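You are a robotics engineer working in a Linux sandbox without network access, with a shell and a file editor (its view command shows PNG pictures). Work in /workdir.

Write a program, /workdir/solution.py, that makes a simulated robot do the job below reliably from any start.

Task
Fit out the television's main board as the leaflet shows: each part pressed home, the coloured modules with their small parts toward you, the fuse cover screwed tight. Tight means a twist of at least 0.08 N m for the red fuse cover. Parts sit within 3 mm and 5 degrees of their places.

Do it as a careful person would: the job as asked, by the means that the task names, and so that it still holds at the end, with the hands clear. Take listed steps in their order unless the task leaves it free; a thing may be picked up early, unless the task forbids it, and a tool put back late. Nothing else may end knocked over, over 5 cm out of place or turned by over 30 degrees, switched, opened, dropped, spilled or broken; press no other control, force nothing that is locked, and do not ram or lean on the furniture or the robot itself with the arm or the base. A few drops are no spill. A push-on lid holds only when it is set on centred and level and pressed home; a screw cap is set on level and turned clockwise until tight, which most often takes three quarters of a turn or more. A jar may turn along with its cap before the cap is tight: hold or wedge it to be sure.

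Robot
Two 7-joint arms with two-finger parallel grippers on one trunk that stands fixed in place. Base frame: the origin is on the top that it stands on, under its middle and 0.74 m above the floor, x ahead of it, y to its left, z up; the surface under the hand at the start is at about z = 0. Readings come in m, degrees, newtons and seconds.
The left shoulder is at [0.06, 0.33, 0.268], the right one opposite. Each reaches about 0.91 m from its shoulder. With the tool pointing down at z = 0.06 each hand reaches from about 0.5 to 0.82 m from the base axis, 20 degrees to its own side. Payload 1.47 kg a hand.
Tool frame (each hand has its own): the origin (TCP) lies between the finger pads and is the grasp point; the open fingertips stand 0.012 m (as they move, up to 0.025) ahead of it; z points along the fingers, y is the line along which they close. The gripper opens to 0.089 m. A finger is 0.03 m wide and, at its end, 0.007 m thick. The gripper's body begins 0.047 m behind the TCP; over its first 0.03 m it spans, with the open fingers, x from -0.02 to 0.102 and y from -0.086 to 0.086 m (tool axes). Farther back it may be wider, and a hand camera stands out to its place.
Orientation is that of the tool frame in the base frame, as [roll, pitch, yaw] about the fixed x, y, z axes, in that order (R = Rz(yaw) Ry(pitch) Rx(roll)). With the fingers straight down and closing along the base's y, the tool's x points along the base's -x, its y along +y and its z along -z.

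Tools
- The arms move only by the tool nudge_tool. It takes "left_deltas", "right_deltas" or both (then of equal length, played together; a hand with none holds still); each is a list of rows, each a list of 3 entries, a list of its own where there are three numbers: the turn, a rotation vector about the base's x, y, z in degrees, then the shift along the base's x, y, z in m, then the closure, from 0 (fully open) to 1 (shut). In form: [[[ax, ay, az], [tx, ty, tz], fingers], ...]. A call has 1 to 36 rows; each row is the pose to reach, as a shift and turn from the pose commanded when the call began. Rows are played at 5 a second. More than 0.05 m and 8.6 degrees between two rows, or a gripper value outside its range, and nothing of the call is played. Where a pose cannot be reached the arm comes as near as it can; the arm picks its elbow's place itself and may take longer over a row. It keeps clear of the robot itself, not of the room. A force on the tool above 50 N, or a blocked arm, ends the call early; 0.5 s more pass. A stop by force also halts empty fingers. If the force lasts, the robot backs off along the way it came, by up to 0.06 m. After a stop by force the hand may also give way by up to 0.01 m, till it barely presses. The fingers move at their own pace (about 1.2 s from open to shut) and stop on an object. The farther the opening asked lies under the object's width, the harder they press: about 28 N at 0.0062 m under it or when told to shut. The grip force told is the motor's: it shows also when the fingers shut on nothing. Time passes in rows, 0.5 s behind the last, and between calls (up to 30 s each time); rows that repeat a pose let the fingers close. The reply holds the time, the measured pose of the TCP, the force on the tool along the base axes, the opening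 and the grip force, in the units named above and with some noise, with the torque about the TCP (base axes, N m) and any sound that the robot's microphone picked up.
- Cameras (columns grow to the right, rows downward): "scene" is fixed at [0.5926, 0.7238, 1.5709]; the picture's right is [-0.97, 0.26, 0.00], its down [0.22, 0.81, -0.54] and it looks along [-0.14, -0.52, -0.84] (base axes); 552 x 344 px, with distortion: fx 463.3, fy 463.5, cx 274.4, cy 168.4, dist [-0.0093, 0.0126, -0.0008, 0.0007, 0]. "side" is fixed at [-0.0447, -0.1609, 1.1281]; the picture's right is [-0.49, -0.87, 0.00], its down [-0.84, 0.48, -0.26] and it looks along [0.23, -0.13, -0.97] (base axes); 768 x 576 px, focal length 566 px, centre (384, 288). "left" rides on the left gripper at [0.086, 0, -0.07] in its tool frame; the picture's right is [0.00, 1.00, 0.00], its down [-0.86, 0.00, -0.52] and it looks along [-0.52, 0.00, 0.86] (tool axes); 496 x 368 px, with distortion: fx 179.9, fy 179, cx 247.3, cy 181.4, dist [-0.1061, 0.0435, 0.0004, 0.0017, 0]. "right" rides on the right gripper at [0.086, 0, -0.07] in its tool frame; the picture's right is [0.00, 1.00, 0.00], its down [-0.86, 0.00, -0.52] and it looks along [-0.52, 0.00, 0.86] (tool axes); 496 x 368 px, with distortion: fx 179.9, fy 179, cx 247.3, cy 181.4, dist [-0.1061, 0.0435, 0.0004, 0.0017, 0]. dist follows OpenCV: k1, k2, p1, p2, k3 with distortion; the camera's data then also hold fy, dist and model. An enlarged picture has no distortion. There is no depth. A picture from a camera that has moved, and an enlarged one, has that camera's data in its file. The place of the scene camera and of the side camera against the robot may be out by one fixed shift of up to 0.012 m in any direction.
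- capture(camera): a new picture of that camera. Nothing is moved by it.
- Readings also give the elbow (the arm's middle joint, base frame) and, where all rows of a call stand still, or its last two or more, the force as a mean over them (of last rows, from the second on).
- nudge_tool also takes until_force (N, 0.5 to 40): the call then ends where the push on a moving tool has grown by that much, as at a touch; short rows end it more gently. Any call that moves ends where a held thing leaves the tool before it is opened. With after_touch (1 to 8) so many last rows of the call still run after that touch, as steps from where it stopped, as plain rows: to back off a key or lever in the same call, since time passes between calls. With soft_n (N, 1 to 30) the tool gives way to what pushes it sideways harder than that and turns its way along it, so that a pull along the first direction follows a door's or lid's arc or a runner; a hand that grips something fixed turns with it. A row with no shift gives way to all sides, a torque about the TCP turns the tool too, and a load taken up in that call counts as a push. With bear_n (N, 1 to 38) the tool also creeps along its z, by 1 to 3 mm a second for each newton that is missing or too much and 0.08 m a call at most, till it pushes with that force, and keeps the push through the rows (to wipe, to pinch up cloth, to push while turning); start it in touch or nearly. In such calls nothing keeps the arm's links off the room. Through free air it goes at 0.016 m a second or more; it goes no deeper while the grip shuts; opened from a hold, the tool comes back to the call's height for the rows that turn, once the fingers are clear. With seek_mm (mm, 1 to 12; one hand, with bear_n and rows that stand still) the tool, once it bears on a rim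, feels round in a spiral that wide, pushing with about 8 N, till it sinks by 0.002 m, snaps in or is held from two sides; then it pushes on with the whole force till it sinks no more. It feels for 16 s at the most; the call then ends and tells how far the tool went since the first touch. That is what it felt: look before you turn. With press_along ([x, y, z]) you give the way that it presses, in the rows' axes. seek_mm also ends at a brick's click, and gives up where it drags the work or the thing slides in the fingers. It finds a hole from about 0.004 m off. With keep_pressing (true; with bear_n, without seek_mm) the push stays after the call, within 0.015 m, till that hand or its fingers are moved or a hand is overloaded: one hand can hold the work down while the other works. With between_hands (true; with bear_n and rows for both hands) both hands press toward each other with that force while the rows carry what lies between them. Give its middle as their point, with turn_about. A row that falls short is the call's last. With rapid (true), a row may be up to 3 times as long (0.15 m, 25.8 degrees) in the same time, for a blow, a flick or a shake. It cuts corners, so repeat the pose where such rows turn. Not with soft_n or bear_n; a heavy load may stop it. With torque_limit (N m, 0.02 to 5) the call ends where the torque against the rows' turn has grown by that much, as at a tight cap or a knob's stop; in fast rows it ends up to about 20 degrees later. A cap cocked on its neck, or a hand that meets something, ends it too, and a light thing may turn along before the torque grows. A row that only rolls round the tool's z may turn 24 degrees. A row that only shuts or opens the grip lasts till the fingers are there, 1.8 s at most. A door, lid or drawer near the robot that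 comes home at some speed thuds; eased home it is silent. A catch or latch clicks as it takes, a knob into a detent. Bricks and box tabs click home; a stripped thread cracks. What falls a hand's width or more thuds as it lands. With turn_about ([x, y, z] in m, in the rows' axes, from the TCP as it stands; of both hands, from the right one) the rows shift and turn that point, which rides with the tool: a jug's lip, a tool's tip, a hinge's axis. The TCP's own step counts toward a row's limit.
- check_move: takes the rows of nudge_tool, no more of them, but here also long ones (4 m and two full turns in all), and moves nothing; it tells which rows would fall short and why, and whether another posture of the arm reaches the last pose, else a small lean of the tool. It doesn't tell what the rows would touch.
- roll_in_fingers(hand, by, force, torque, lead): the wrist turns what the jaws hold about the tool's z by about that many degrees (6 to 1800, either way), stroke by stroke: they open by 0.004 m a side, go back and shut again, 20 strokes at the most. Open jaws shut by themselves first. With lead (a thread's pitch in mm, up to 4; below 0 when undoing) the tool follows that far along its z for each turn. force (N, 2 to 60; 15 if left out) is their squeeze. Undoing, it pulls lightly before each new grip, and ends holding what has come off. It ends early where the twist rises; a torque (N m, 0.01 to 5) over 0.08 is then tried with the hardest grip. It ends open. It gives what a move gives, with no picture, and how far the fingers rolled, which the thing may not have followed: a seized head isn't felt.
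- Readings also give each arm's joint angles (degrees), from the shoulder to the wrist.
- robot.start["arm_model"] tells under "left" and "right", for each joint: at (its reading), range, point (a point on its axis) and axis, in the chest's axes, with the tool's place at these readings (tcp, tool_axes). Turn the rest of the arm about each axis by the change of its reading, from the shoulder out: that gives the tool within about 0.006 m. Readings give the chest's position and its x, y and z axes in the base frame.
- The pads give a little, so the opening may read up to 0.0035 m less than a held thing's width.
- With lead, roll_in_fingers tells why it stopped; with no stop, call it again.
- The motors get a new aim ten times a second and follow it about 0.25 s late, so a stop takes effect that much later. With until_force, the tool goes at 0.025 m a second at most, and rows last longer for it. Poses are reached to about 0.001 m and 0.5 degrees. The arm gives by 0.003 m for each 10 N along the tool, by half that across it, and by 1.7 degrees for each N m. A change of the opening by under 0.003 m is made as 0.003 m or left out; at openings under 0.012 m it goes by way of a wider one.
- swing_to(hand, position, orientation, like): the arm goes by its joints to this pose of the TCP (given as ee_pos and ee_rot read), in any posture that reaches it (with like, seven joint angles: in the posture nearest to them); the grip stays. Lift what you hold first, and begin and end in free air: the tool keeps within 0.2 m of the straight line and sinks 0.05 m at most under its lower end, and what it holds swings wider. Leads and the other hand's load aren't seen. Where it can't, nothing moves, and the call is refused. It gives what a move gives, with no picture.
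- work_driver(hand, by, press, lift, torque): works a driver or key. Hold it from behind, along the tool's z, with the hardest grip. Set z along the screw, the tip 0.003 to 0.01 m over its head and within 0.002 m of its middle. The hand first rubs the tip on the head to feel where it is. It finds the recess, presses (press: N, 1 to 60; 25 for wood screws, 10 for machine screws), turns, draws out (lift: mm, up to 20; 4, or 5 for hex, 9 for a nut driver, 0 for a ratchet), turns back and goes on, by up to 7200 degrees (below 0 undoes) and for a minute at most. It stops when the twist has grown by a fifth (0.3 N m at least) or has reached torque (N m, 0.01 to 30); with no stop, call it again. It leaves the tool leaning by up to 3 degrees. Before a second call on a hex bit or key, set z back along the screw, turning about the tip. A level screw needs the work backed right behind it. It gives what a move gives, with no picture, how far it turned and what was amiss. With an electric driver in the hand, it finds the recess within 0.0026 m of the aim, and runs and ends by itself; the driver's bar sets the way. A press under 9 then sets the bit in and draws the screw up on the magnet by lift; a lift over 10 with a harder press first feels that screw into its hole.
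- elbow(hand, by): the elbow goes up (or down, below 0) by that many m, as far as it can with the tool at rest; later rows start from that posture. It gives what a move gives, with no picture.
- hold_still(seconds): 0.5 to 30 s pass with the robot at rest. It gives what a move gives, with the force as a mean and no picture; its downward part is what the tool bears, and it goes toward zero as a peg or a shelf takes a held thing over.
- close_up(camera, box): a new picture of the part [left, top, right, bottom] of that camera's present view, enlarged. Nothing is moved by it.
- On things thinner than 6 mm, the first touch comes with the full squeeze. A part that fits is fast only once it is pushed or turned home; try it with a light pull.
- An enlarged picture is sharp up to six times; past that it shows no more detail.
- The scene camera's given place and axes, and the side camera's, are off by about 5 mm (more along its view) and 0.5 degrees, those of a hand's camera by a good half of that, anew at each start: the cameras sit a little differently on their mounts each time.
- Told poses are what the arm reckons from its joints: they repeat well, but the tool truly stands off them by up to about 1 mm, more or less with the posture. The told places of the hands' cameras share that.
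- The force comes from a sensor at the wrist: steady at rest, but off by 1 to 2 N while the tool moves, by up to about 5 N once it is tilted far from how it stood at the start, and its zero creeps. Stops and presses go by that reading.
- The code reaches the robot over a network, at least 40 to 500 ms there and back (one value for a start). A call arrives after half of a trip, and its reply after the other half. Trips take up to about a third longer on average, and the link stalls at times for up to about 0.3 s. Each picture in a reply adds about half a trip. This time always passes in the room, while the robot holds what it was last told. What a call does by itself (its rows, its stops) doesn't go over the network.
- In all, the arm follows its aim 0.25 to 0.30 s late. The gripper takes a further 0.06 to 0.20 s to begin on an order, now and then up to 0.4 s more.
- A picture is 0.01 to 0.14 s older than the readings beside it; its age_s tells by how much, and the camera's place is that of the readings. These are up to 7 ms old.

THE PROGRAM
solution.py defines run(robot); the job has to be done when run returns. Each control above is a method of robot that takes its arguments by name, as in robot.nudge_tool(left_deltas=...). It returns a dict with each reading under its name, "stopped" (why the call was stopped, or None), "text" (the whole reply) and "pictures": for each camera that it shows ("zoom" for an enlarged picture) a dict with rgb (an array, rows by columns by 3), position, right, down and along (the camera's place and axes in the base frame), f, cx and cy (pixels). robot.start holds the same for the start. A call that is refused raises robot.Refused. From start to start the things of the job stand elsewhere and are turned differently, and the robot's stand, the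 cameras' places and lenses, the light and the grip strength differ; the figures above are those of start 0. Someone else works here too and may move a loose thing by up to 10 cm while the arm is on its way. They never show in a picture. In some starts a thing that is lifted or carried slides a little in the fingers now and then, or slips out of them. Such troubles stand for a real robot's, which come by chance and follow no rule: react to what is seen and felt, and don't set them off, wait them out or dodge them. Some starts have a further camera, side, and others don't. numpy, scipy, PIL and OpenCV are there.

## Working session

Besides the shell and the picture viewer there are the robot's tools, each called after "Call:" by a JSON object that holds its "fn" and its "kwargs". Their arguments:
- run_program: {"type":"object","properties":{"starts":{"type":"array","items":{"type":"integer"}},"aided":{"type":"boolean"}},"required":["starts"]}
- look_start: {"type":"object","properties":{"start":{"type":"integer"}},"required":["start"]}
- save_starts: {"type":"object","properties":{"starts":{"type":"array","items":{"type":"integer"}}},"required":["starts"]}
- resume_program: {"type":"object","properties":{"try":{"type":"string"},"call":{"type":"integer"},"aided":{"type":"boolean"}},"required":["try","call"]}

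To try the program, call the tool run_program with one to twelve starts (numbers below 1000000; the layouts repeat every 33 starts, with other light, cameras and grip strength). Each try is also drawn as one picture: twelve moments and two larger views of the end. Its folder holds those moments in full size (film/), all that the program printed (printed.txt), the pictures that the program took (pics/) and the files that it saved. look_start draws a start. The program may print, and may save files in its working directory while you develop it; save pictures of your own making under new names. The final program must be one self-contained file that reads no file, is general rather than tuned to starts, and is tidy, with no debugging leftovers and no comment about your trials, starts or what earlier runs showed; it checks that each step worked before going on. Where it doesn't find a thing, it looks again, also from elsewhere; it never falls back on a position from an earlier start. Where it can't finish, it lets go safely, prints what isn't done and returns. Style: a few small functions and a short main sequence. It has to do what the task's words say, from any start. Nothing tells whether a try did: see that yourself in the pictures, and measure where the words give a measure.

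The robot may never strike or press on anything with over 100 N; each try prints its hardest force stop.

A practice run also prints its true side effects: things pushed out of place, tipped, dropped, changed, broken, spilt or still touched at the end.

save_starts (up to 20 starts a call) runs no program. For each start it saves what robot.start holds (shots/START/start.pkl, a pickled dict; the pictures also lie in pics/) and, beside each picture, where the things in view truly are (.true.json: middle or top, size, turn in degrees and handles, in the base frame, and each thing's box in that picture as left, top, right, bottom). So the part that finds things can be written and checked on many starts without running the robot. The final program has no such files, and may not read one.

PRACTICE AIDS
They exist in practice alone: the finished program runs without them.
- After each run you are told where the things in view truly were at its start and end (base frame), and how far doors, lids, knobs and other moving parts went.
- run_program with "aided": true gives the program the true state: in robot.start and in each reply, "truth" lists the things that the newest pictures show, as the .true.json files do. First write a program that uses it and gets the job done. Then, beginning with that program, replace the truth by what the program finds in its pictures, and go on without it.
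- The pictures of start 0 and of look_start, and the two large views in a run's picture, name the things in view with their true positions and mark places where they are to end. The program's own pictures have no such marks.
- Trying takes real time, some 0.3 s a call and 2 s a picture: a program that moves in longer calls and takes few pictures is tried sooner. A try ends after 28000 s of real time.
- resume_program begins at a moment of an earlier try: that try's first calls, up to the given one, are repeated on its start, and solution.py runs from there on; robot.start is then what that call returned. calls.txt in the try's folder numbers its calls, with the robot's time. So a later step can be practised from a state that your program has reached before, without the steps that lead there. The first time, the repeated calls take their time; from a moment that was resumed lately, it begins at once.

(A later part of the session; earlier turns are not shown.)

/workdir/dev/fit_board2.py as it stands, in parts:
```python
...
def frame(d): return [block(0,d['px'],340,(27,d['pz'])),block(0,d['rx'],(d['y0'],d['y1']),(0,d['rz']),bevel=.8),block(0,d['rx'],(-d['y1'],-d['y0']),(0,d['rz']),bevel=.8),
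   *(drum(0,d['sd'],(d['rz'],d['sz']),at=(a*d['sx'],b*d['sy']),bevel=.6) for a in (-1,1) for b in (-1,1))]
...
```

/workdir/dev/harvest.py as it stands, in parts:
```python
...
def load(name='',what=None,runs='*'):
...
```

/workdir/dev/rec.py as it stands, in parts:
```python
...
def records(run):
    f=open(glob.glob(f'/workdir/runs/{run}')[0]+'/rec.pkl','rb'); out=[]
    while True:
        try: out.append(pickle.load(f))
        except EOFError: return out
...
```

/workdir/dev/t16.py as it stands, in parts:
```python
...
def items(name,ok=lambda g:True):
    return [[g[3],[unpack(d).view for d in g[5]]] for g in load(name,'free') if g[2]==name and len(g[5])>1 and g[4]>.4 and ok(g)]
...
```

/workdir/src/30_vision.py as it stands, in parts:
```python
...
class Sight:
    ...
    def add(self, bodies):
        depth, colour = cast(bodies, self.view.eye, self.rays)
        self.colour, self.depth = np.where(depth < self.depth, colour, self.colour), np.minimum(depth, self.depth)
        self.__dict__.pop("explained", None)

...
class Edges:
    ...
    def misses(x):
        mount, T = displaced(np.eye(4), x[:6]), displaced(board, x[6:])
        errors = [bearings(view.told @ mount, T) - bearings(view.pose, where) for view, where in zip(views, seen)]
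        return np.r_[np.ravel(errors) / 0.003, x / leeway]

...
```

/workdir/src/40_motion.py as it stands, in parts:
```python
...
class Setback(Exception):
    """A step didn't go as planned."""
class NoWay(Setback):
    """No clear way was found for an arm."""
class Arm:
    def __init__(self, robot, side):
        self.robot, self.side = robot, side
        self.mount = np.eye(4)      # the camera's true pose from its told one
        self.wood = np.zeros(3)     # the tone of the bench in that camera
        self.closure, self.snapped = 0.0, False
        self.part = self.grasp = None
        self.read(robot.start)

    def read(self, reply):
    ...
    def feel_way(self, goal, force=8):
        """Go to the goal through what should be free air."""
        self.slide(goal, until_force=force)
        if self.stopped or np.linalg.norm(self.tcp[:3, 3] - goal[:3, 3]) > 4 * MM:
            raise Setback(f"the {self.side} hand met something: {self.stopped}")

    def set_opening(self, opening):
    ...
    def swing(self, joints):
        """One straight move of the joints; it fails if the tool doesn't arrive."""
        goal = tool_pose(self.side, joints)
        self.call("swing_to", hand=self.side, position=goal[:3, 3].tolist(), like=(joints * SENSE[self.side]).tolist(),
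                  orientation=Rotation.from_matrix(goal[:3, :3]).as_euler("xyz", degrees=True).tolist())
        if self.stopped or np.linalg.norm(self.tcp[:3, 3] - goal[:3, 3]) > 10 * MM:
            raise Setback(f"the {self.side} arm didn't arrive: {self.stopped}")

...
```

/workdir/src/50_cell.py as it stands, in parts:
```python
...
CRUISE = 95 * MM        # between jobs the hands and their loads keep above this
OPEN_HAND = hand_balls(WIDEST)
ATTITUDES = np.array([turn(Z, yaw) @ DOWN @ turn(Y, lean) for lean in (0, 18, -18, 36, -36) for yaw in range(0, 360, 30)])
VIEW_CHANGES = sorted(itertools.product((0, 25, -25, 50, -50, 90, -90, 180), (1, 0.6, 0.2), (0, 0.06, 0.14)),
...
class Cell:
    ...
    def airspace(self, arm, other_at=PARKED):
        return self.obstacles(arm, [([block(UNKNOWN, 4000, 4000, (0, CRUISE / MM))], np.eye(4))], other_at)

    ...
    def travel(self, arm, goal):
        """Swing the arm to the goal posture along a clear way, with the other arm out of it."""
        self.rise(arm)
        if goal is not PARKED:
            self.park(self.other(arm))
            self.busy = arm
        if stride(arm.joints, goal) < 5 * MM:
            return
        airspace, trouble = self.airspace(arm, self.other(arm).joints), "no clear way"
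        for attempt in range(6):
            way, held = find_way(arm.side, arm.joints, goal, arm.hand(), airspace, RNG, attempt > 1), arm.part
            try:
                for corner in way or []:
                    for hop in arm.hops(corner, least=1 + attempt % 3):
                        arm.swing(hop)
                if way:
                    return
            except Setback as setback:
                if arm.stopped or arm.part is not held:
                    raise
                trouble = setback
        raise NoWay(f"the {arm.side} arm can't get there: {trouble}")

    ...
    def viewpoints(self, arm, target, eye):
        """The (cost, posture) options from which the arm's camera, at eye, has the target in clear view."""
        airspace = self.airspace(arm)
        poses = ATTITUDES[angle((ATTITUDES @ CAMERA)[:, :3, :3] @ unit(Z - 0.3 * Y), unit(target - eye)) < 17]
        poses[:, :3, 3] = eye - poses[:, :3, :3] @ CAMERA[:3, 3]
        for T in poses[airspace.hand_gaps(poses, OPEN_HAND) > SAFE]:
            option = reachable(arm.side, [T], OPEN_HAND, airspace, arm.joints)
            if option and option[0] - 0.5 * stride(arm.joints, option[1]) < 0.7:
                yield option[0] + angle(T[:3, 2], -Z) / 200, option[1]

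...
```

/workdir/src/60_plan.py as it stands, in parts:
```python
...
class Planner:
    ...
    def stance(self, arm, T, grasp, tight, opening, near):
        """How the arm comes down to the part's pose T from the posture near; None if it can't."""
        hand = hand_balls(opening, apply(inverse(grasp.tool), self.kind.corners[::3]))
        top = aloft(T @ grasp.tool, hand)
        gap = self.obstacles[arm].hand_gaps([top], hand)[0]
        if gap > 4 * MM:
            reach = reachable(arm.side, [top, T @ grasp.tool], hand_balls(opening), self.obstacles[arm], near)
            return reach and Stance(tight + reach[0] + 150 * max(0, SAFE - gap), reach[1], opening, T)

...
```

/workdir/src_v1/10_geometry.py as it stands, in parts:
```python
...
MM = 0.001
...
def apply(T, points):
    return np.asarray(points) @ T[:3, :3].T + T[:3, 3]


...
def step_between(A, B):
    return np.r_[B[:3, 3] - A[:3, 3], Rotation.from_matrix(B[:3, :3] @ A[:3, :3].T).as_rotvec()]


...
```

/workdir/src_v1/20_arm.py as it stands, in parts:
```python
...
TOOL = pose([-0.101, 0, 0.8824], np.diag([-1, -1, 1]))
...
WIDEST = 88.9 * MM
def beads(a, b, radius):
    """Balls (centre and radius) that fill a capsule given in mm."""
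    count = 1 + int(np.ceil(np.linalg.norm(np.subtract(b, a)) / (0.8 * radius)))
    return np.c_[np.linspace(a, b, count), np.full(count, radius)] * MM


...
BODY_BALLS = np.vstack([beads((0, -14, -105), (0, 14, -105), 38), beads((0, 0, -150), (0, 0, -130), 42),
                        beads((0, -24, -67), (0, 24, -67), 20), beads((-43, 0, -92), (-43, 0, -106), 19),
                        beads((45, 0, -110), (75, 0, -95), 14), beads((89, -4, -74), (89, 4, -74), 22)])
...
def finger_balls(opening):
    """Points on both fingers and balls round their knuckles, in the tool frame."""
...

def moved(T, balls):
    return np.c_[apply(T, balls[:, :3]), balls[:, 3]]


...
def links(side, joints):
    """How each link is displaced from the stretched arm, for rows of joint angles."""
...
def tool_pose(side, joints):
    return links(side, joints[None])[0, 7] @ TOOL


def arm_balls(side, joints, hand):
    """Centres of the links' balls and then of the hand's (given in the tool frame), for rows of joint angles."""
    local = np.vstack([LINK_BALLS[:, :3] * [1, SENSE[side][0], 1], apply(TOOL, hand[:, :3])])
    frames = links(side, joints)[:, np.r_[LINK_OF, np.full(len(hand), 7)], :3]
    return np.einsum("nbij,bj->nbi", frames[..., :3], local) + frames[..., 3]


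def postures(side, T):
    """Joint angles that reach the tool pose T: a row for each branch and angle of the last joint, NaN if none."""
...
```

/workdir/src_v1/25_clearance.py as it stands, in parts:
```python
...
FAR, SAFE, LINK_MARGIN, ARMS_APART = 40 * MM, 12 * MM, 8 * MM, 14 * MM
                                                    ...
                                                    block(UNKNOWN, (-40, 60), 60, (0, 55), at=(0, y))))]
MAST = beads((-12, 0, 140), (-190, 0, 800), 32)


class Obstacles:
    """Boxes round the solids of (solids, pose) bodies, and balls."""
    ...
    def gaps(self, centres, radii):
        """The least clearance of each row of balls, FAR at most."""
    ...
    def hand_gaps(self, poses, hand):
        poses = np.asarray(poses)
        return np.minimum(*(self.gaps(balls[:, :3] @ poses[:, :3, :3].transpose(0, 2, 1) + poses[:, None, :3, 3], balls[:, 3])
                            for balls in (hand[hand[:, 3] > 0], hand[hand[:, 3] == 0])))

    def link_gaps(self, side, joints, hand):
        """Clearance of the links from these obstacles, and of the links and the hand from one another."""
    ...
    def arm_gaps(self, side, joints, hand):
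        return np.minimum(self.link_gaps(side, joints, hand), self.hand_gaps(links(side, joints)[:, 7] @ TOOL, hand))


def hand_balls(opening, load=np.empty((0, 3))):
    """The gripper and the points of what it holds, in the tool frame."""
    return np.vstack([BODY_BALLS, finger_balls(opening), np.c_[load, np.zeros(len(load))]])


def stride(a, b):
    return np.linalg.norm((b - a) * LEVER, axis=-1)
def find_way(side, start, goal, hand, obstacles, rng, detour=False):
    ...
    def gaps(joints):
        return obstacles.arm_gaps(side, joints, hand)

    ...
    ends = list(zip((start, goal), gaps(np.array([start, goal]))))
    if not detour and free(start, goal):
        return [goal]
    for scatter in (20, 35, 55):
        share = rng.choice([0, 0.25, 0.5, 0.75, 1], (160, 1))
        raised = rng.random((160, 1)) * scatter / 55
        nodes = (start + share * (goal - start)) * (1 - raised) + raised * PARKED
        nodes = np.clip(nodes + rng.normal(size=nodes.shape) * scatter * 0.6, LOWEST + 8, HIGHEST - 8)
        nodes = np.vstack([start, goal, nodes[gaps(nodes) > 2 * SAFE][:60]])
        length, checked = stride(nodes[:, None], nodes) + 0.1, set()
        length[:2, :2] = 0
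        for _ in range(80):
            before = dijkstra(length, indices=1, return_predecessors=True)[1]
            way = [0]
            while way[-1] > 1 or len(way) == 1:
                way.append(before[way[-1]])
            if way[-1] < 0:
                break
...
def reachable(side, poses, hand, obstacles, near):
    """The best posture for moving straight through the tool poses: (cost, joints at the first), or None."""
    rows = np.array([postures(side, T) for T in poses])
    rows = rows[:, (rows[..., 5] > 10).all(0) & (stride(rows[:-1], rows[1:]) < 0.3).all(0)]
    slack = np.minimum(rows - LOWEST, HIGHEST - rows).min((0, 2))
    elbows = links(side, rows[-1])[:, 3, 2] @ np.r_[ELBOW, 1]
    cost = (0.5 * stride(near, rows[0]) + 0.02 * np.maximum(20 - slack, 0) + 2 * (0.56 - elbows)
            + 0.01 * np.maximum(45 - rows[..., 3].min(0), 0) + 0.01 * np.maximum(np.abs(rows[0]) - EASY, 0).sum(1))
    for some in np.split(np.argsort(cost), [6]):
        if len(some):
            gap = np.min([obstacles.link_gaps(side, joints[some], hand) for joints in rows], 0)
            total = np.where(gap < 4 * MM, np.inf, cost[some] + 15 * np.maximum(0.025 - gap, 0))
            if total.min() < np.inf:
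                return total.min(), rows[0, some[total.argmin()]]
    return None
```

```bash
cd /workdir && ls runs/017_start5 | head -20; cat > dev/t29.py <<'E'
from rec import *
import sys
for run in sys.argv[1:]:
    R=records(run); last={}
    for k,(nm,kw,r) in enumerate(R):
        if isinstance(r,str): continue
        for t in r.get('truth',[]): last[t['name']+str(t.get('id',''))]=(k,t)
    print(run)
    for n,(k,t) in last.items(): print('  ',k,n[:28].ljust(28),np.round(np.array(t['centre'])*1e3,1),t['yaw'],t['tilt'],t['foot_top_z'])
E
cd dev; python3 t29.py 017_start5; cd ..; grep -h " press " runs/017_start[134]/log.txt | cut -c20-200 | head -60
```

```text
calls.txt
film
film.png
log.txt
pics
printed.txt
rec.pkl
sights.pkl
solution.py
017_start5
   1182 long fuse                    [ 287. -475.   22.] -90.0 0 [0.006, 0.038]
   1182 copper shield can            [365. -45.  55.] -90.0 0 [0.028, 0.083]
   1182 red plug-in module           [433.  36.  55.] -91.0 3 [0.029, 0.081]
   1182 yellow plug-in module        [432. -32.  54.] -91.0 1 [0.029, 0.079]
   1182 blue plug-in module          [432. -99.  54.] -90.0 0 [0.029, 0.078]
   1182 green plug-in module         [366.  32.  54.] -90.0 2 [0.029, 0.079]
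   1182 white plug-in module         [365. -45.  54.] -91.0 1 [0.029, 0.079]
   1182 tuner module                 [212. -70.   9.] 152.0 90 [0.0, 0.018]
   1182 orange relay                 [ 188. -542.    9.] 151.0 90 [0.0, 0.018]
   1182 flyback transformer          [ 432. -218.   59.] -91.0 0 [0.029, 0.089]
   1182 power transformer            [ 523. -312.   18.] 167.0 90 [0.0, 0.036]
   1182 smoothing capacitor          [113. 276.  12.] -37.0 90 [-0.004, 0.029]
   1182 heat sink                    [ 432. -160.   45.] 90.0 0 [0.028, 0.062]
SNAP 7.4:3 6.5:5 6.2:7 5.1:9 5.0:12 4.9:14 4.8:16 4.6:17 1.0:14 1.1:0 xy [-0.5  0.3] left [ 2.3 -0.9  0.5]
SNAP 10.3:3 10.1:6 9.3:8 9.1:10 8.8:13 7.9:14 7.9:17 5.8:16 4.1:16 4.0:-2 xy [-0.1 -0.5] left [ 2.4 -2.3 -2.1]
SNAP 7.5:3 6.7:6 6.3:9 6.0:10 5.1:12 5.0:15 4.9:18 4.8:21 1.3:17 1.3:-2 xy [-0.2  0.4] left [ 1.1 -2.9 -1.9]
SNAP 8.2:3 7.6:6 6.9:10 5.9:13 5.4:15 4.9:17 1.7:15 1.6:0 xy [-0.2 -0.1] left [ 2.5 -0.5  0.5]
SNAP 14.8:0 12.7:-0 11.1:0 8.9:0 7.2:0 5.3:0 3.2:0 2.0:3 1.9:6 1.7:12 0.6:16 0.6:1 xy [-0.2  0.2] left [0.3 0.6 0.7]
SNAP 11.5:0 9.0:-0 7.3:2 5.0:1 3.2:1 3.0:5 2.2:5 1.5:8 1.4:10 1.3:13 1.2:16 1.2:19 1.1:21 1.0:23 1.0:24 0.9:27 -1.7:27 -1.7:1 xy [-1.1 -0.1] left [ 0.6 -2.8  0.7]
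nosnap 9.0:5 9.0:9 8.9:12 8.6:16 8.6:20 8.5:21 7.8:24 7.8:29 7.7:32 7.7:34 7.6:38 7.4:0 xy [ 0.7 -1.4] left [0.  0.  0.1]
SNAP 3.3:10 0.8:10 0.8:8 xy [-0.7  0.1] left [-1.7  1.4  7.5]
SNAP 7.1:4 6.6:6 6.1:10 5.2:12 5.2:18 4.7:19 4.6:22 0.9:18 1.0:0 xy [0.  0.8] left [-0.1  0.3  0.3]
nosnap 1.9:2 -0.9:2 -1.0:5 -1.1:9 -1.2:14 -1.2:16 -1.3:20 -1.3:1 xy [0.4 0.1] left [-0.3  0.1  1.1]
nosnap -0.0:0 -1.1:2 -1.1:5 -1.1:8 -1.2:12 -1.3:17 -1.4:18 -1.6:20 -1.3:1 xy [ 0.4 -0.3] left [0.5 0.3 1.1]
SNAP 9.1:5 9.1:10 3.2:-0 1.6:3 1.4:6 1.2:11 0.5:13 0.5:1 xy [-0.4 -0.1] left [ 1.1 -0.2  0.8]
SNAP 1.4:5 1.2:11 0.1:12 0.1:0 xy [-0.4  0.2] left [0.  0.2 0.2]
SNAP 6.6:3 6.0:7 5.6:10 5.5:16 5.0:19 1.5:12 1.5:-3 xy [0.2 0.1] left [ 1.  -1.1 -3.2]
SNAP 8.1:2 6.9:6 6.4:9 5.8:11 5.1:14 4.5:17 2.3:14 2.3:-3 xy [-0.1 -0.6] left [ 0.7  1.  -2.8]
SNAP 8.4:4 7.5:6 7.2:10 6.9:13 6.7:15 5.4:17 5.1:22 4.5:25 1.5:20 1.5:0 xy [ 0.  -0.2] left [0.8 0.3 0. ]
nosnap 15.0:0 13.1:0 11.2:-0 9.0:0 7.0:0 5.0:0 3.0:0 1.0:0 0.7:5 0.7:8 0.6:13 0.6:0 xy [ 0.4 -0.1] left [0.1 0.  0.4]
nosnap 5.4:3 5.4:0 xy [-0.2 -0.4] left [-0.2 -0.3  0.2]
SNAP 9.0:4 8.0:7 7.4:13 7.3:15 6.9:19 5.9:23 5.8:23 5.6:27 4.8:30 2.6:29 -1.7:23 -1.7:-1 xy [-0.2  0.2] left [ 1.8  0.3 -1. ]
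SNAP 7.6:3 7.0:6 6.4:9 5.7:11 5.6:14 4.9:16 4.9:20 4.7:23 1.7:20 1.6:-2 xy [0.2 0.3] left [ 1.3 -0.5 -2.4]
SNAP 7.9:4 7.1:7 6.8:11 6.4:15 5.4:17 4.4:19 1.3:16 1.3:0 xy [0.5 0.1] left [1.9 0.2 0.5]
SNAP 7.0:4 6.5:7 5.5:10 5.1:13 4.5:18 1.9:13 1.9:-0 xy [ 0.4 -0.4] left [ 0.7  0.  -0.1]
SNAP 7.3:4 6.8:8 6.3:11 6.2:13 5.2:16 4.7:20 3.9:24 0.7:18 0.7:1 xy [0.  0.3] left [0.1 0.2 1.4]
SNAP 1.2:6 1.1:12 1.0:17 -0.1:18 -0.1:0 xy [-0.5  0.1] left [ 0.  -0.1  0. ]
SNAP 15.1:0 12.9:-0 10.8:0 8.8:0 6.9:-0 4.4:0 2.4:-0 1.7:3 1.6:9 1.6:13 1.6:17 1.5:22 1.5:26 1.4:27 0.5:31 -5.1:22 -5.1:0 xy [-0.2  0. ] left [0.5 0.1 0.5]
SNAP 6.4:5 6.0:7 5.7:9 5.3:13 4.1:15 4.0:20 0.7:15 0.2:-3 xy [ 0.7 -0.1] left [ 1.8  0.5 -2.8]
SNAP 10.1:3 9.9:4 9.1:7 8.8:9 8.8:10 8.6:13 7.8:14 7.7:17 7.6:19 7.5:22 7.5:25 7.2:26 7.1:30 6.9:30 2.1:26 2.2:-0 xy [-0.4  0.9] left [ 2.  -1.6 -0.4]
nosnap 0.9:1 -0.4:2 -0.4:8 -0.6:12 -0.6:15 -0.7:19 -0.9:22 -0.8:1 xy [-0.8 -0.4] left [0.7 2.3 0.8]
nosnap 5.0:3 5.0:6 5.0:9 5.0:11 4.8:13 4.7:16 4.6:16 4.5:19 4.3:21 4.8:1 xy [ 0.3 -0.8] left [ 0.4 -0.1  1. ]
nosnap -0.3:4 -0.3:7 -0.5:9 -0.5:11 -0.5:15 -0.6:17 -0.7:18 -0.8:18 -0.8:22 -0.4:1 xy [0.5 0. ] left [ 0.1 -0.2  1.3]
SNAP 7.1:-0 5.9:0 2.9:0 1.5:0 1.3:5 1.2:10 1.1:13 0.3:17 0.3:0 xy [-0.7  0.2] left [-0.2  0.   0.2]
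SNAP 1.4:5 1.3:10 1.2:15 1.2:16 0.1:19 0.1:0 xy [-0.1  0.5] left [0.9 1.1 0.4]
SNAP 8.8:3 7.5:6 7.0:10 6.9:13 5.8:14 5.0:18 5.0:22 1.7:18 1.6:0 xy [-0.2  0.5] left [ 0.6 -0.1  0.2]
SNAP 8.9:3 8.0:6 7.5:10 7.3:14 6.6:16 6.1:19 5.4:24 5.2:26 2.1:23 2.2:-0 xy [-0.2 -0.2] left [ 0.7  2.8 -0.1]
SNAP 6.5:3 5.7:5 4.9:9 4.2:10 3.7:14 2.9:17 0.3:14 0.3:-0 xy [0.5 1. ] left [ 0.5  0.1 -0.2]
nosnap 15.0:0 12.9:-0 11.5:0 9.6:0 6.9:0 5.6:0 3.0:0 1.2:0 0.6:4 0.6:8 0.6:14 0.6:1 xy [ 0.1 -0.1] left [ 0.  -0.1  0.7]
nosnap 5.5:5 5.5:0 xy [0.1 0.2] left [-0.2  0.3  0.3]
SNAP 8.8:2 8.0:6 7.6:8 6.9:14 6.7:16 5.7:19 5.3:22 4.8:25 1.5:20 1.6:-1 xy [-0.2  0.3] left [ 0.4 -0.1 -0.9]
SNAP 6.5:6 6.5:10 5.7:12 5.7:17 5.2:20 4.6:23 1.6:20 1.7:-1 xy [-0.3  0.2] left [ 0.9 -3.1 -0.8]
SNAP 7.5:3 6.4:6 5.3:8 4.6:11 4.4:15 1.6:13 1.6:0 xy [-0.1 -0.3] left [ 0.4 -2.6  0.5]
SNAP 6.3:5 6.3:9 6.0:13 5.9:15 5.9:18 4.4:20 4.3:24 1.6:22 1.7:-0 xy [ 0.1 -0.5] left [ 0.9 -1.1 -0.4]
SNAP 7.2:3 6.4:6 5.7:10 4.8:12 4.4:14 3.5:19 0.5:14 0.5:2 xy [-0.3 -0.1] left [ 0.2 -0.5  1.5]
SNAP 1.7:4 1.6:9 1.5:12 1.4:15 0.5:16 0.5:0 xy [-0.2  0.1] left [ 0.5 -0.9  0.4]
SNAP 13.1:0 10.5:-0 8.3:0 7.2:1 5.0:0 3.0:0 2.2:4 2.1:7 2.0:10 1.9:14 1.8:18 1.7:21 1.5:24 0.6:27 0.6:-0 xy [ 0.5 -0.4] left [-0.1  2.5 -0.4]
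SNAP 8.2:3 7.3:5 6.8:8 6.3:11 5.4:13 5.4:18 1.9:13 1.9:0 xy [-0.2 -0.6] left [ 0.8 -0.7  0.1]
SNAP 7.2:3 6.9:5 6.2:10 5.7:12 5.2:16 5.1:18 4.9:24 1.3:18 1.3:-0 xy [0.4 0.3] left [ 1.  -2.7 -0.5]
nosnap 0.3:0 -0.8:1 -0.8:8 -0.8:12 -1.0:18 -1.2:20 -1.4:24 -1.3:1 xy [-0.3 -0.1] left [0.3 0.4 0.9]
nosnap 1.6:1 -0.5:1 -0.7:6 -0.7:11 -0.8:15 -1.0:19 -0.9:21 -0.3:0 xy [-0.6  0.1] left [-0.1 -0.3  0.3]
SNAP 5.5:0 3.6:0 1.3:0 1.1:5 1.1:8 1.0:12 -0.1:15 -0.1:0 xy [0.2 0.2] left [2.4 0.  0.5]
SNAP 1.4:5 1.3:8 1.1:12 0.5:12 0.5:1 xy [0.1 0.6] left [0.2 0.9 0.6]
SNAP 7.8:3 7.3:7 6.9:10 6.4:14 5.7:19 2.0:13 2.0:-3 xy [-0.1  0.5] left [ 1.  -1.3 -2.9]
SNAP 8.4:4 8.0:7 7.5:10 6.9:12 6.7:16 6.4:20 5.4:22 5.4:24 5.1:27 4.4:31 1.0:27 1.0:-1 xy [-0.2  0. ] left [ 0.3  3.3 -0.6]
SNAP 5.8:6 5.4:9 5.1:12 4.3:15 3.7:18 3.4:21 0.3:18 0.3:-1 xy [ 0.4 -0.1] left [-0.1  3.9 -0.8]
nosnap 14.4:0 12.9:0 10.9:0 9.0:0 6.9:0 4.9:0 2.9:0 0.5:0 0.2:5 0.2:10 0.2:12 0.2:0 xy [ 0.3 -0.6] left [0.6 0.  0.3]
nosnap 2.9:1 2.9:4 2.9:-1 xy [-0.3  0.9] left [ 1.4  1.6 -0.6]
SNAP 8.9:3 7.7:5 7.2:9 6.5:12 6.1:14 5.3:18 5.1:20 1.7:16 1.7:2 xy [-0.8  0. ] left [2.7 0.3 1.6]
```

```bash
cd /workdir && export OMP_NUM_THREADS=1 OPENBLAS_NUM_THREADS=1; cat dev/t25.py | head -30; cat > dev/t30.py <<'E'
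from core import *
rows=pickle.load(open('/tmp/swings.pkl','rb'))
K=Obstacles([],np.vstack([b+[0.06,y,0,0] for y in (-.33,.33) for b in (beads((16,0,54),(-1,0,139),67),beads((0,0,150),(0,0,270),59))]))
seen=set()
for r in rows:
    T=tool_pose(r[2],r[3]); g=K.hand_gaps([T],OPEN_HAND)[0]*1e3
    line=np.linspace(r[4],r[3],12); gl=K.hand_gaps(links(r[2],line)[:,7]@TOOL,OPEN_HAND).min()*1e3
    if r[5] is None or gl<8:
        key=(r[0],tuple((r[3]/4).round()))
        if key in seen: continue
        seen.add(key); print('REF' if r[5] is None else ' ok',r[0],r[1],r[2][0],r[4].round().astype(int),r[3].round().astype(int),(T[:3,3]*1e3).round(),round(g),round(gl))
E
python3 dev/t30.py
```

```text
from core import *
import re
D=[d for f in glob.glob('runs/020*/probe.pkl') for d in pickle.load(open(f,'rb'))]
Ts=[];Q4=[]
for side,which,q,op,goals,text in D:
    m=re.search(r'\(row (\d+): ([^;]*); short by ([\d.]+) m',text)
    if not m or 'body' not in m[2] or int(m[1])<3 or which==1: continue
    k=int(m[1])-1; T=goals[k].copy(); T[:3,3]+=unit(goals[0][:3,3]-goals[k][:3,3])*.002
    sg=1 if side=='left' else -1; c=np.array([[.06,.33*sg,0],[0,0,0],[.06,-.33*sg,0]][which])
    Q=postures(side,T); Q=Q[~np.isnan(Q[:,0])]
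    if not len(Q): continue
    Q4.append(Q[np.abs(Q-q).sum(1).argmin()]); T[:3,3]-=c; T[:3,3]*=1e3; Ts.append(T)
Ts=np.array(Ts); Q4=np.array(Q4)
def fit(H,name):
    P=np.einsum('nij,kj->nki',Ts[:,:3,:3],H[:,:3]*1e3)+Ts[:,None,:3,3]; R=H[:,3]*1e3
    def gaps(x):
        out=[]
        for a,b,z0,z1,r in x.reshape(-1,5):
            t=np.clip(((P[...,0]-a)*(b-a)+(P[...,2]-z0)*(z1-z0))/((b-a)**2+(z1-z0)**2),0,1)
            out.append(np.sqrt((P[...,0]-a-t*(b-a))**2+P[...,1]**2+(P[...,2]-z0-t*(z1-z0))**2)-r-R)
        return np.min(out,0)
    x0=np.array([12,8,50,140,65,0,0,150,270,55.])
    r=least_squares(lambda x:np.r_[gaps(x).min(1),(x-x0)*.05],x0,loss='soft_l1',f_scale=2,max_nfev=60); g=gaps(r.x); e=g.min(1); i=g.argmin(1)
    print(name,r.x.round(),'cost %.0f'%r.cost,np.percentile(e,[1,5,25,50,75,90,95,99]).round(1))
    for lab,m in (('tips',R[i]==0),('cam',H[i,0]>.08),('rest',(R[i]>0)&(H[i,0]<=.08))): print('    ',lab,m.sum(),np.percentile(e[m],[5,50,75,95]).round(1))
    print('    outliers q4',np.percentile(Q4[e>12,3],[0,10,50,100]).round(),(e>12).sum(),'others',np.percentile(Q4[e<6,3],[50,90,100]).round())
fit(OPEN_HAND,'open')
mid=OPEN_HAND[OPEN_HAND[:,3]==0]
fit(np.vstack([OPEN_HAND,mid[::2]*[1,0,1,1],mid[::2]*[1,.5,1,1]]),'hull')
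fit(np.vstack([OPEN_HAND,hand_balls(0.0),hand_balls(.045)]),'all openings')
REF 015_start10 86 l [-45  -2 -34 111  -9 102  45] [-51   7 -33 125 -15  46  80] [  75. -160.  155.] 40 40
REF 015_start6 193 r [   8   29   69  119  -13   94 -156] [  0  29  78 112 -38 103  19] [278. -30. 193.] 40 40
REF 016_start15 69 l [-61  10   1 117  -8  90  17] [-46  12  -8 128 -19  97 164] [131.  89. 145.] 40 40
REF 016_start16 155 l [-10  80 -74 104 113  12 -33] [   7   41  -86  131   20   38 -120] [ 101. -152.  150.] 40 10
REF 017_start0 1507 r [-23 -72 -58 159 -35  95 -62] [ 21 -81 -54 163 -40 117  28] [ 107. -437.  149.] 2 2
REF 017_start1 377 l [-33  21 -20  56  18 102   0] [-65  63 -41  42  36  84   0] [ 188. -360.  145.] -10 -10
 ok 017_start1 395 l [-66  52 -38  41  39 101   9] [-65  56 -39  41  38  95   6] [ 211. -319.  214.] 3 3
 ok 017_start1 396 l [-66  56 -38  41  38  95   6] [-65  59 -40  42  37  90   3] [ 200. -341.  179.] -7 -7
 ok 017_start1 398 l [-65  59 -39  42  36  89   3] [ -36    3  -19  110    6   81 -103] [325. -11. 242.] 40 -7
REF 017_start2 710 r [-106  -70  -29  114  -26  124 -105] [-100  -77  -25  142  -14  126 -140] [ -34. -338.  318.] 19 19
REF 017_start2 716 r [-93 -72 -19 121 -18 123 -99] [ -95  -73  -21  128  -17  124 -113] [ -68. -353.  394.] 40 40
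REF 017_start2 726 r [ -98  -80  -19  138  -18  114 -131] [ -98  -79  -21  139  -17  118 -134] [ -57. -365.  344.] 40 40
REF 017_start2 743 r [-117  -50  -23  113  -52  125 -105] [-40 -72 -10  79 -14 114  10] [ -63. -390.  680.] 40 40
REF 017_start3 837 l [  -5   48 -104  112   46  104   59] [-22  50 -52 100   9 120 148] [163.  59. 149.] 40 40
REF 017_start3 1102 r [ 11  45 -97 106  49 123 140] [ 15 -11 -48 130  12  87  86] [ 338. -442.  207.] 40 40
REF 017_start4 526 r [ -66  -57   24   91  -23  146 -116] [-100  -73  -35  151  -23  112 -144] [ -71. -367.  249.] 27 27
REF 017_start4 535 r [ -98  -72  -35  143  -19  112 -136] [ -99  -72  -35  147  -21  112 -140] [ -79. -376.  270.] 40 40
REF 017_start4 662 l [-48  58 -24  58  38  41 149] [-26  57 -40  77 128  11 -96] [ 465. -336.  143.] 40 40
REF 017_start5 394 r [-16   7  -3 105  51  52  88] [  -8   26  -14  119  149   45 -156] [ 689. -512.  149.] 40 40
REF 017_start5 875 l [ 14 -61  12 104 -50 103  -7] [ -58  -90  -14   85  -21   80 -135] [-215.  389.  756.] 40 40
REF 017_start5 1110 l [  0 -20   0  68   0 122   0] [-22 -48 -11 162  -6 102   4] [122. 277. 187.] 8 8
REF 017_start5 1129 l [-31 -46 -12 159  -8  99  -5] [-27 -47 -11 160  -7 100  -1] [125. 260. 191.] 15 15
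```

```bash
cd /workdir && cp -r src /tmp/src_017 && python3 - <<'E'
import re
def sub(f,a,b,n=1):
    s=open('src/'+f).read(); assert s.count(a)>=1,(f,a); open('src/'+f,'w').write(s.replace(a,b) if n==0 else s.replace(a,b,n))
sub('25_clearance.py','MAST = beads((-12, 0, 140), (-190, 0, 800), 32)\n','''MAST = beads((-12, 0, 140), (-190, 0, 800), 38)
OPEN_HAND = hand_balls(WIDEST)
# The robot keeps its hands, which it takes for open ones, this far from the feet of its arms.
KEEP_OUT = np.vstack([balls for y in (-330, 330)
                      for balls in (beads((76, y, 54), (59, y, 139), 63), beads((60, y, 150), (60, y, 270), 55))])
''')
sub('25_clearance.py','''def hand_balls(opening, load=np.empty((0, 3))):
    """The gripper and the points of what it holds, in the tool frame."""
    return np.vstack([BODY_BALLS, finger_balls(opening), np.c_[load, np.zeros(len(load))]])


''','''ARM_FEET = Obstacles([], KEEP_OUT)


''')
sub('20_arm.py','''def moved(T, balls):
    return np.c_[apply(T, balls[:, :3]), balls[:, 3]]
''','''def hand_balls(opening, load=np.empty((0, 3))):
    """The gripper and the points of what it holds, in the tool frame."""
    return np.vstack([BODY_BALLS, finger_balls(opening), np.c_[load, np.zeros(len(load))]])
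''')
sub('25_clearance.py','''        return np.minimum(self.link_gaps(side, joints, hand), self.hand_gaps(links(side, joints)[:, 7] @ TOOL, hand))''',
'''        tools = links(side, joints)[:, 7] @ TOOL
        return np.min([self.link_gaps(side, joints, hand), self.hand_gaps(tools, hand),
                       ARM_FEET.hand_gaps(tools, OPEN_HAND)], axis=0)''')
sub('25_clearance.py','''        nodes = np.vstack([start, goal, nodes[gaps(nodes) > 2 * SAFE][:60]])
''','''        nodes = nodes[(nodes[:, 1] > -55) & ((links(side, nodes)[:, 7] @ TOOL)[:, 0, 3] > 0.15)]
        nodes = np.vstack([start, goal, nodes[gaps(nodes) > 2 * SAFE][:60]])
''')
sub('25_clearance.py','''    rows = np.array([postures(side, T) for T in poses])
''','''    room = ARM_FEET.hand_gaps(poses, OPEN_HAND).min()
    if room < 1 * MM:
        return None
    rows = np.array([postures(side, T) for T in poses])
''')
sub('25_clearance.py','''                return total.min(), rows[0, some[total.argmin()]]''','''                return total.min() + 60 * max(0, 0.02 - room), rows[0, some[total.argmin()]]''')
sub('50_cell.py','OPEN_HAND = hand_balls(WIDEST)\n','')
# arm
sub('40_motion.py','''        self.part = self.grasp = None
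''','''        self.part = self.grasp = None
        self.barred = []            # tool poses that the robot wouldn't go to
''')
sub('40_motion.py','''        if self.stopped or np.linalg.norm(self.tcp[:3, 3] - goal[:3, 3]) > 4 * MM:
            raise Setback(f"the {self.side} hand met something: {self.stopped}")
''','''        if self.stopped:
            raise Setback(f"the {self.side} hand met something: {self.stopped}")
        if np.linalg.norm(self.tcp[:3, 3] - goal[:3, 3]) > 4 * MM:
            self.barred.append(goal)
            raise Setback(f"the {self.side} hand fell short")

    def shuns(self, T):
        steps = (step_between(T, other) for other in self.barred)
        return any(np.linalg.norm(step[:2]) < 25 * MM and np.linalg.norm(step[3:]) < 0.4 for step in steps)
''')
sub('40_motion.py','''        """One straight move of the joints; it fails if the tool doesn't arrive."""''','''        """One straight move of the joints; it fails unless the whole arm arrives."""''')
sub('40_motion.py','''        if self.stopped or np.linalg.norm(self.tcp[:3, 3] - goal[:3, 3]) > 10 * MM:
            raise Setback(f"the {self.side} arm didn't arrive: {self.stopped}")''','''        misses = np.linalg.norm(np.subtract(*arm_balls(self.side, np.array([joints, self.joints]), BODY_BALLS)), axis=1)
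        if self.stopped or misses[-1] > 12 * MM or misses.max() > 45 * MM:
            raise Setback(f"the {self.side} arm didn't arrive: {self.stopped}")''')
sub('50_cell.py','''        raise NoWay(f"the {arm.side} arm can't get there: {trouble}")''','''        arm.barred.append(tool_pose(arm.side, goal))
        raise NoWay(f"the {arm.side} arm can't get there: {trouble}")''')
sub('50_cell.py','''        for T in poses[airspace.hand_gaps(poses, OPEN_HAND) > SAFE]:
            option = reachable(arm.side, [T], OPEN_HAND, airspace, arm.joints)''','''        for T in poses[(airspace.hand_gaps(poses, OPEN_HAND) > SAFE) & (poses[:, 0, 3] > 0.03)]:
            option = not arm.shuns(T) and reachable(arm.side, [T], OPEN_HAND, airspace, arm.joints)''')
sub('60_plan.py','''        if gap > 4 * MM:
            reach''','''        if gap > 4 * MM and not arm.shuns(top) and not arm.shuns(T @ grasp.tool):
            reach''')
E
grep -n "moved(" src/*.py dev/*.py | head; cat dev/s11.py | head -40; cat dev/cover.py
```

```text
dev/t24.py:13:    sg=1 if side=='left' else -1; c=np.array([[.06,.33*sg,0],[0,0,0],[.06,-.33*sg,0]][which]); h=moved(T,hand_balls(op)); r=np.linalg.norm(h[:,:2]-c[:2],axis=1)-h[:,3]
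PLANS=[[(0,'grip'),(1,'grip'),(2,'grip'),(15,'fuse'),(16,'cover')],
       [(0,'tip'),(1,'tip'),(6,'tip'),(8,'tip'),(15,'fuse'),(16,'cover')],
       [(0,'seek0'),(1,'seekx'),(2,'seeky'),(6,'offx'),(7,'offy')],
       [(13,'tip'),(12,'tip')],[(3,'tip'),(17,'tip')],[(4,'grip'),(13,'grip')]]
MODE=[None]
def press(arm,rest,floor,limit):
    rows=[]
    while arm.force[2]-rest[2]<limit and arm.tcp[2,3]>floor:
        arm.play([np.r_[(arm.force-rest)[:2]*0.25*MM,-2*MM,0,0,0]]*3); f=arm.force-rest
        rows.append('%.1f,%.1f,%.1f:%.0f(%.0f,%.0f)%s'%(*((arm.tcp[:3,3]-REF[0])*1e3),f[2],f[0],f[1],' '+arm.heard if arm.heard else ''))
        if 'snap' in arm.heard: break
    P('press',' '.join(rows)); return 'snap' in arm.heard
REF=[None]
def ease(arm,rest):
    for _ in range(2):
        f=arm.force-rest; arm.play([np.r_[f*[.15,.15,.3]*MM,0,0,0]]*3); P('  ease',f,'->',arm.force-rest,(arm.tcp[:3,3]-REF[0])*1e3)
def insert(cell, arm, put):
    part=arm.part; kind=part.kind; mode=MODE[0]
    cell.travel(arm, put.joints)
    sights = [socket_sight(cell, arm, put.pose)]
    home = line_up(cell, arm, put.pose, sights); REF[0]=home[:3,3]
    off={'seekx':2.5*X,'seeky':2.5*Y,'offx':1.5*X,'offy':2*Y}.get(mode,0*X)*MM
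    arm.play([np.r_[off,0,0,0]]*3); rest=arm.force
    lower(arm,arm.tcp[2,3]-home[2,3]+2*MM,2.5,2*MM); arm.play([np.zeros(6)]*2)
    if mode=='cover':
        press(arm,rest,home[2,3],3); arm.part=None
        for i in range(4):
            z=arm.tcp[2,3]; r=arm.call("roll_in_fingers", hand=arm.side, by=1500, force=20, torque=0.14, lead=2); P('rolled',(arm.tcp[2,3]-z)*1e3,arm.opening,arm.force)
            if arm.stopped: break
        arm.part=part; let_go(cell,arm,put.opening,rest[2])
    else:
        if mode.startswith('seek'):
            arm.play([np.zeros(6)]*2,bear_n=10,seek_mm=4,press_along=[0,0,-1]); P('after seek',S6(home,arm.tcp),arm.force-rest)
        snapped=press(arm,rest,home[2,3]-3*MM,8 if mode=='tip' else 12 if mode=='fuse' else 38)
        ease(arm,rest); let_go(cell,arm,put.opening,arm.force[2])
        if not snapped:
            top=pose(apply(home@inverse(arm.grasp.tool),2*kind.middle)+Z*tip_ahead(0),(turn(Z,np.degrees(np.arctan2(-home[0,1],home[1,1])))@DOWN)[:3,:3]); REF[0]=top[:3,3]
            arm.set_opening(0); arm.feel_way(raised(top,20*MM)); P('   before tips',near_truth(part)); sight_of(cell,arm,part); arm.slide(raised(top,12*MM)); rest=arm.force
            lower(arm,16*MM,2.5,2*MM); arm.play([np.zeros(6)]*2)
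            press(arm,rest,top[2,3]-3*MM,42 if mode!='fuse' else 25); ease(arm,rest); cell.rise(arm)
from core import *
from layouts import things
from label1 import NAMES
F=pickle.load(open('dev/found13.pkl','rb'))
class Fake:
    start={f'{s}_{k}':v for s in SHOULDER for k,v in dict(ee_pos=[0,0,1],ee_rot=[0,0,0],contact_force=[0,0,0],opening=.089).items()}
    start.update({f'{s}_joint angles':PARKED*SENSE[s] for s in SHOULDER})
def world(s,flip):
    T=things(s); red=[t for t in T if t['name'].startswith('red pl')][0]['centre']; B=pose([red[0]+.013,red[1]-.282,0])
    cell=Cell(Fake); cell.board=B
    for t in T:
        k=NAMES[t['name'][:6]]; R=turn(Z,t['yaw']-90+(180 if 'plug' in t['name'] else 180*flip))@turn(Y,t['tilt'] if t['tilt']<40 else 90)
        c=np.array(t['centre']); 
        if t['tilt']>40: c[2]=max(c[2],k.half[0])
        cell.parts.append(Part(k,pose(c)@R@pose(-k.middle)))
    if s in F:
        cell.leaflet=F[s][0]@LEAFLET_LEAN; cell.parts+=[Part(COVER,pose(apply(P,COVER.middle)*[1,1,0])) for n,P in F[s][1] if n=='fuse cover']
    else:
        for u in np.arange(.15,.24,.01):
            cell.leaflet=B@pose([u,0,0])@LEAFLET_LEAN
            if not any(abs(p.middle[1]-B[1,3])<.2 and p.middle[0]-B[0,3]>u-.035 for p in cell.parts): break
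    return cell
def test(a):
    s,flip=a; cell=world(s,flip); line=''; t0=time.time(); worst=0
    for kind,at in STEPS:
        seat=cell.board@pose(np.r_[at,kind.seat]*MM); part=next((p for p in cell.parts if p.kind is kind and not p.home),None)
        if part is None: part=Part(kind,seat,True); cell.parts.append(part); line+=' -'; continue
        t=time.time()
        try:
            m=Planner(cell,part,seat,0).first_move()
            if m is None: raise Setback()
            line+=' %s%d%s'%(m.arm.side[0],m.stopovers,'(%d/%d)'%(lean_of(part.pose@m.grasp.tool),lean_of(m.put.pose@m.grasp.tool)) if V else '')
            if m.stopovers>(abs(part.pose[2,2])<.7): line+='!'+kind.name[:4]
        except Setback as e: line+=' FAIL:'+kind.name[:5]+str((apply(inverse(cell.board),part.middle)*1e3).round())
        worst=max(worst,time.time()-t)
        part.pose,part.home=seat,True
    print(s,flip,'%.1f %.1f'%(time.time()-t0,worst),line,flush=True)
V='v' in sys.argv
if __name__=='__main__':
    from multiprocessing import Pool
    S=[int(a) for a in sys.argv[1:] if a.isdigit()] or range(33)
    Pool(2).map(test,[(s,f) for s in S for f in ((0,1) if 'b' in sys.argv else (0,))],1)
```

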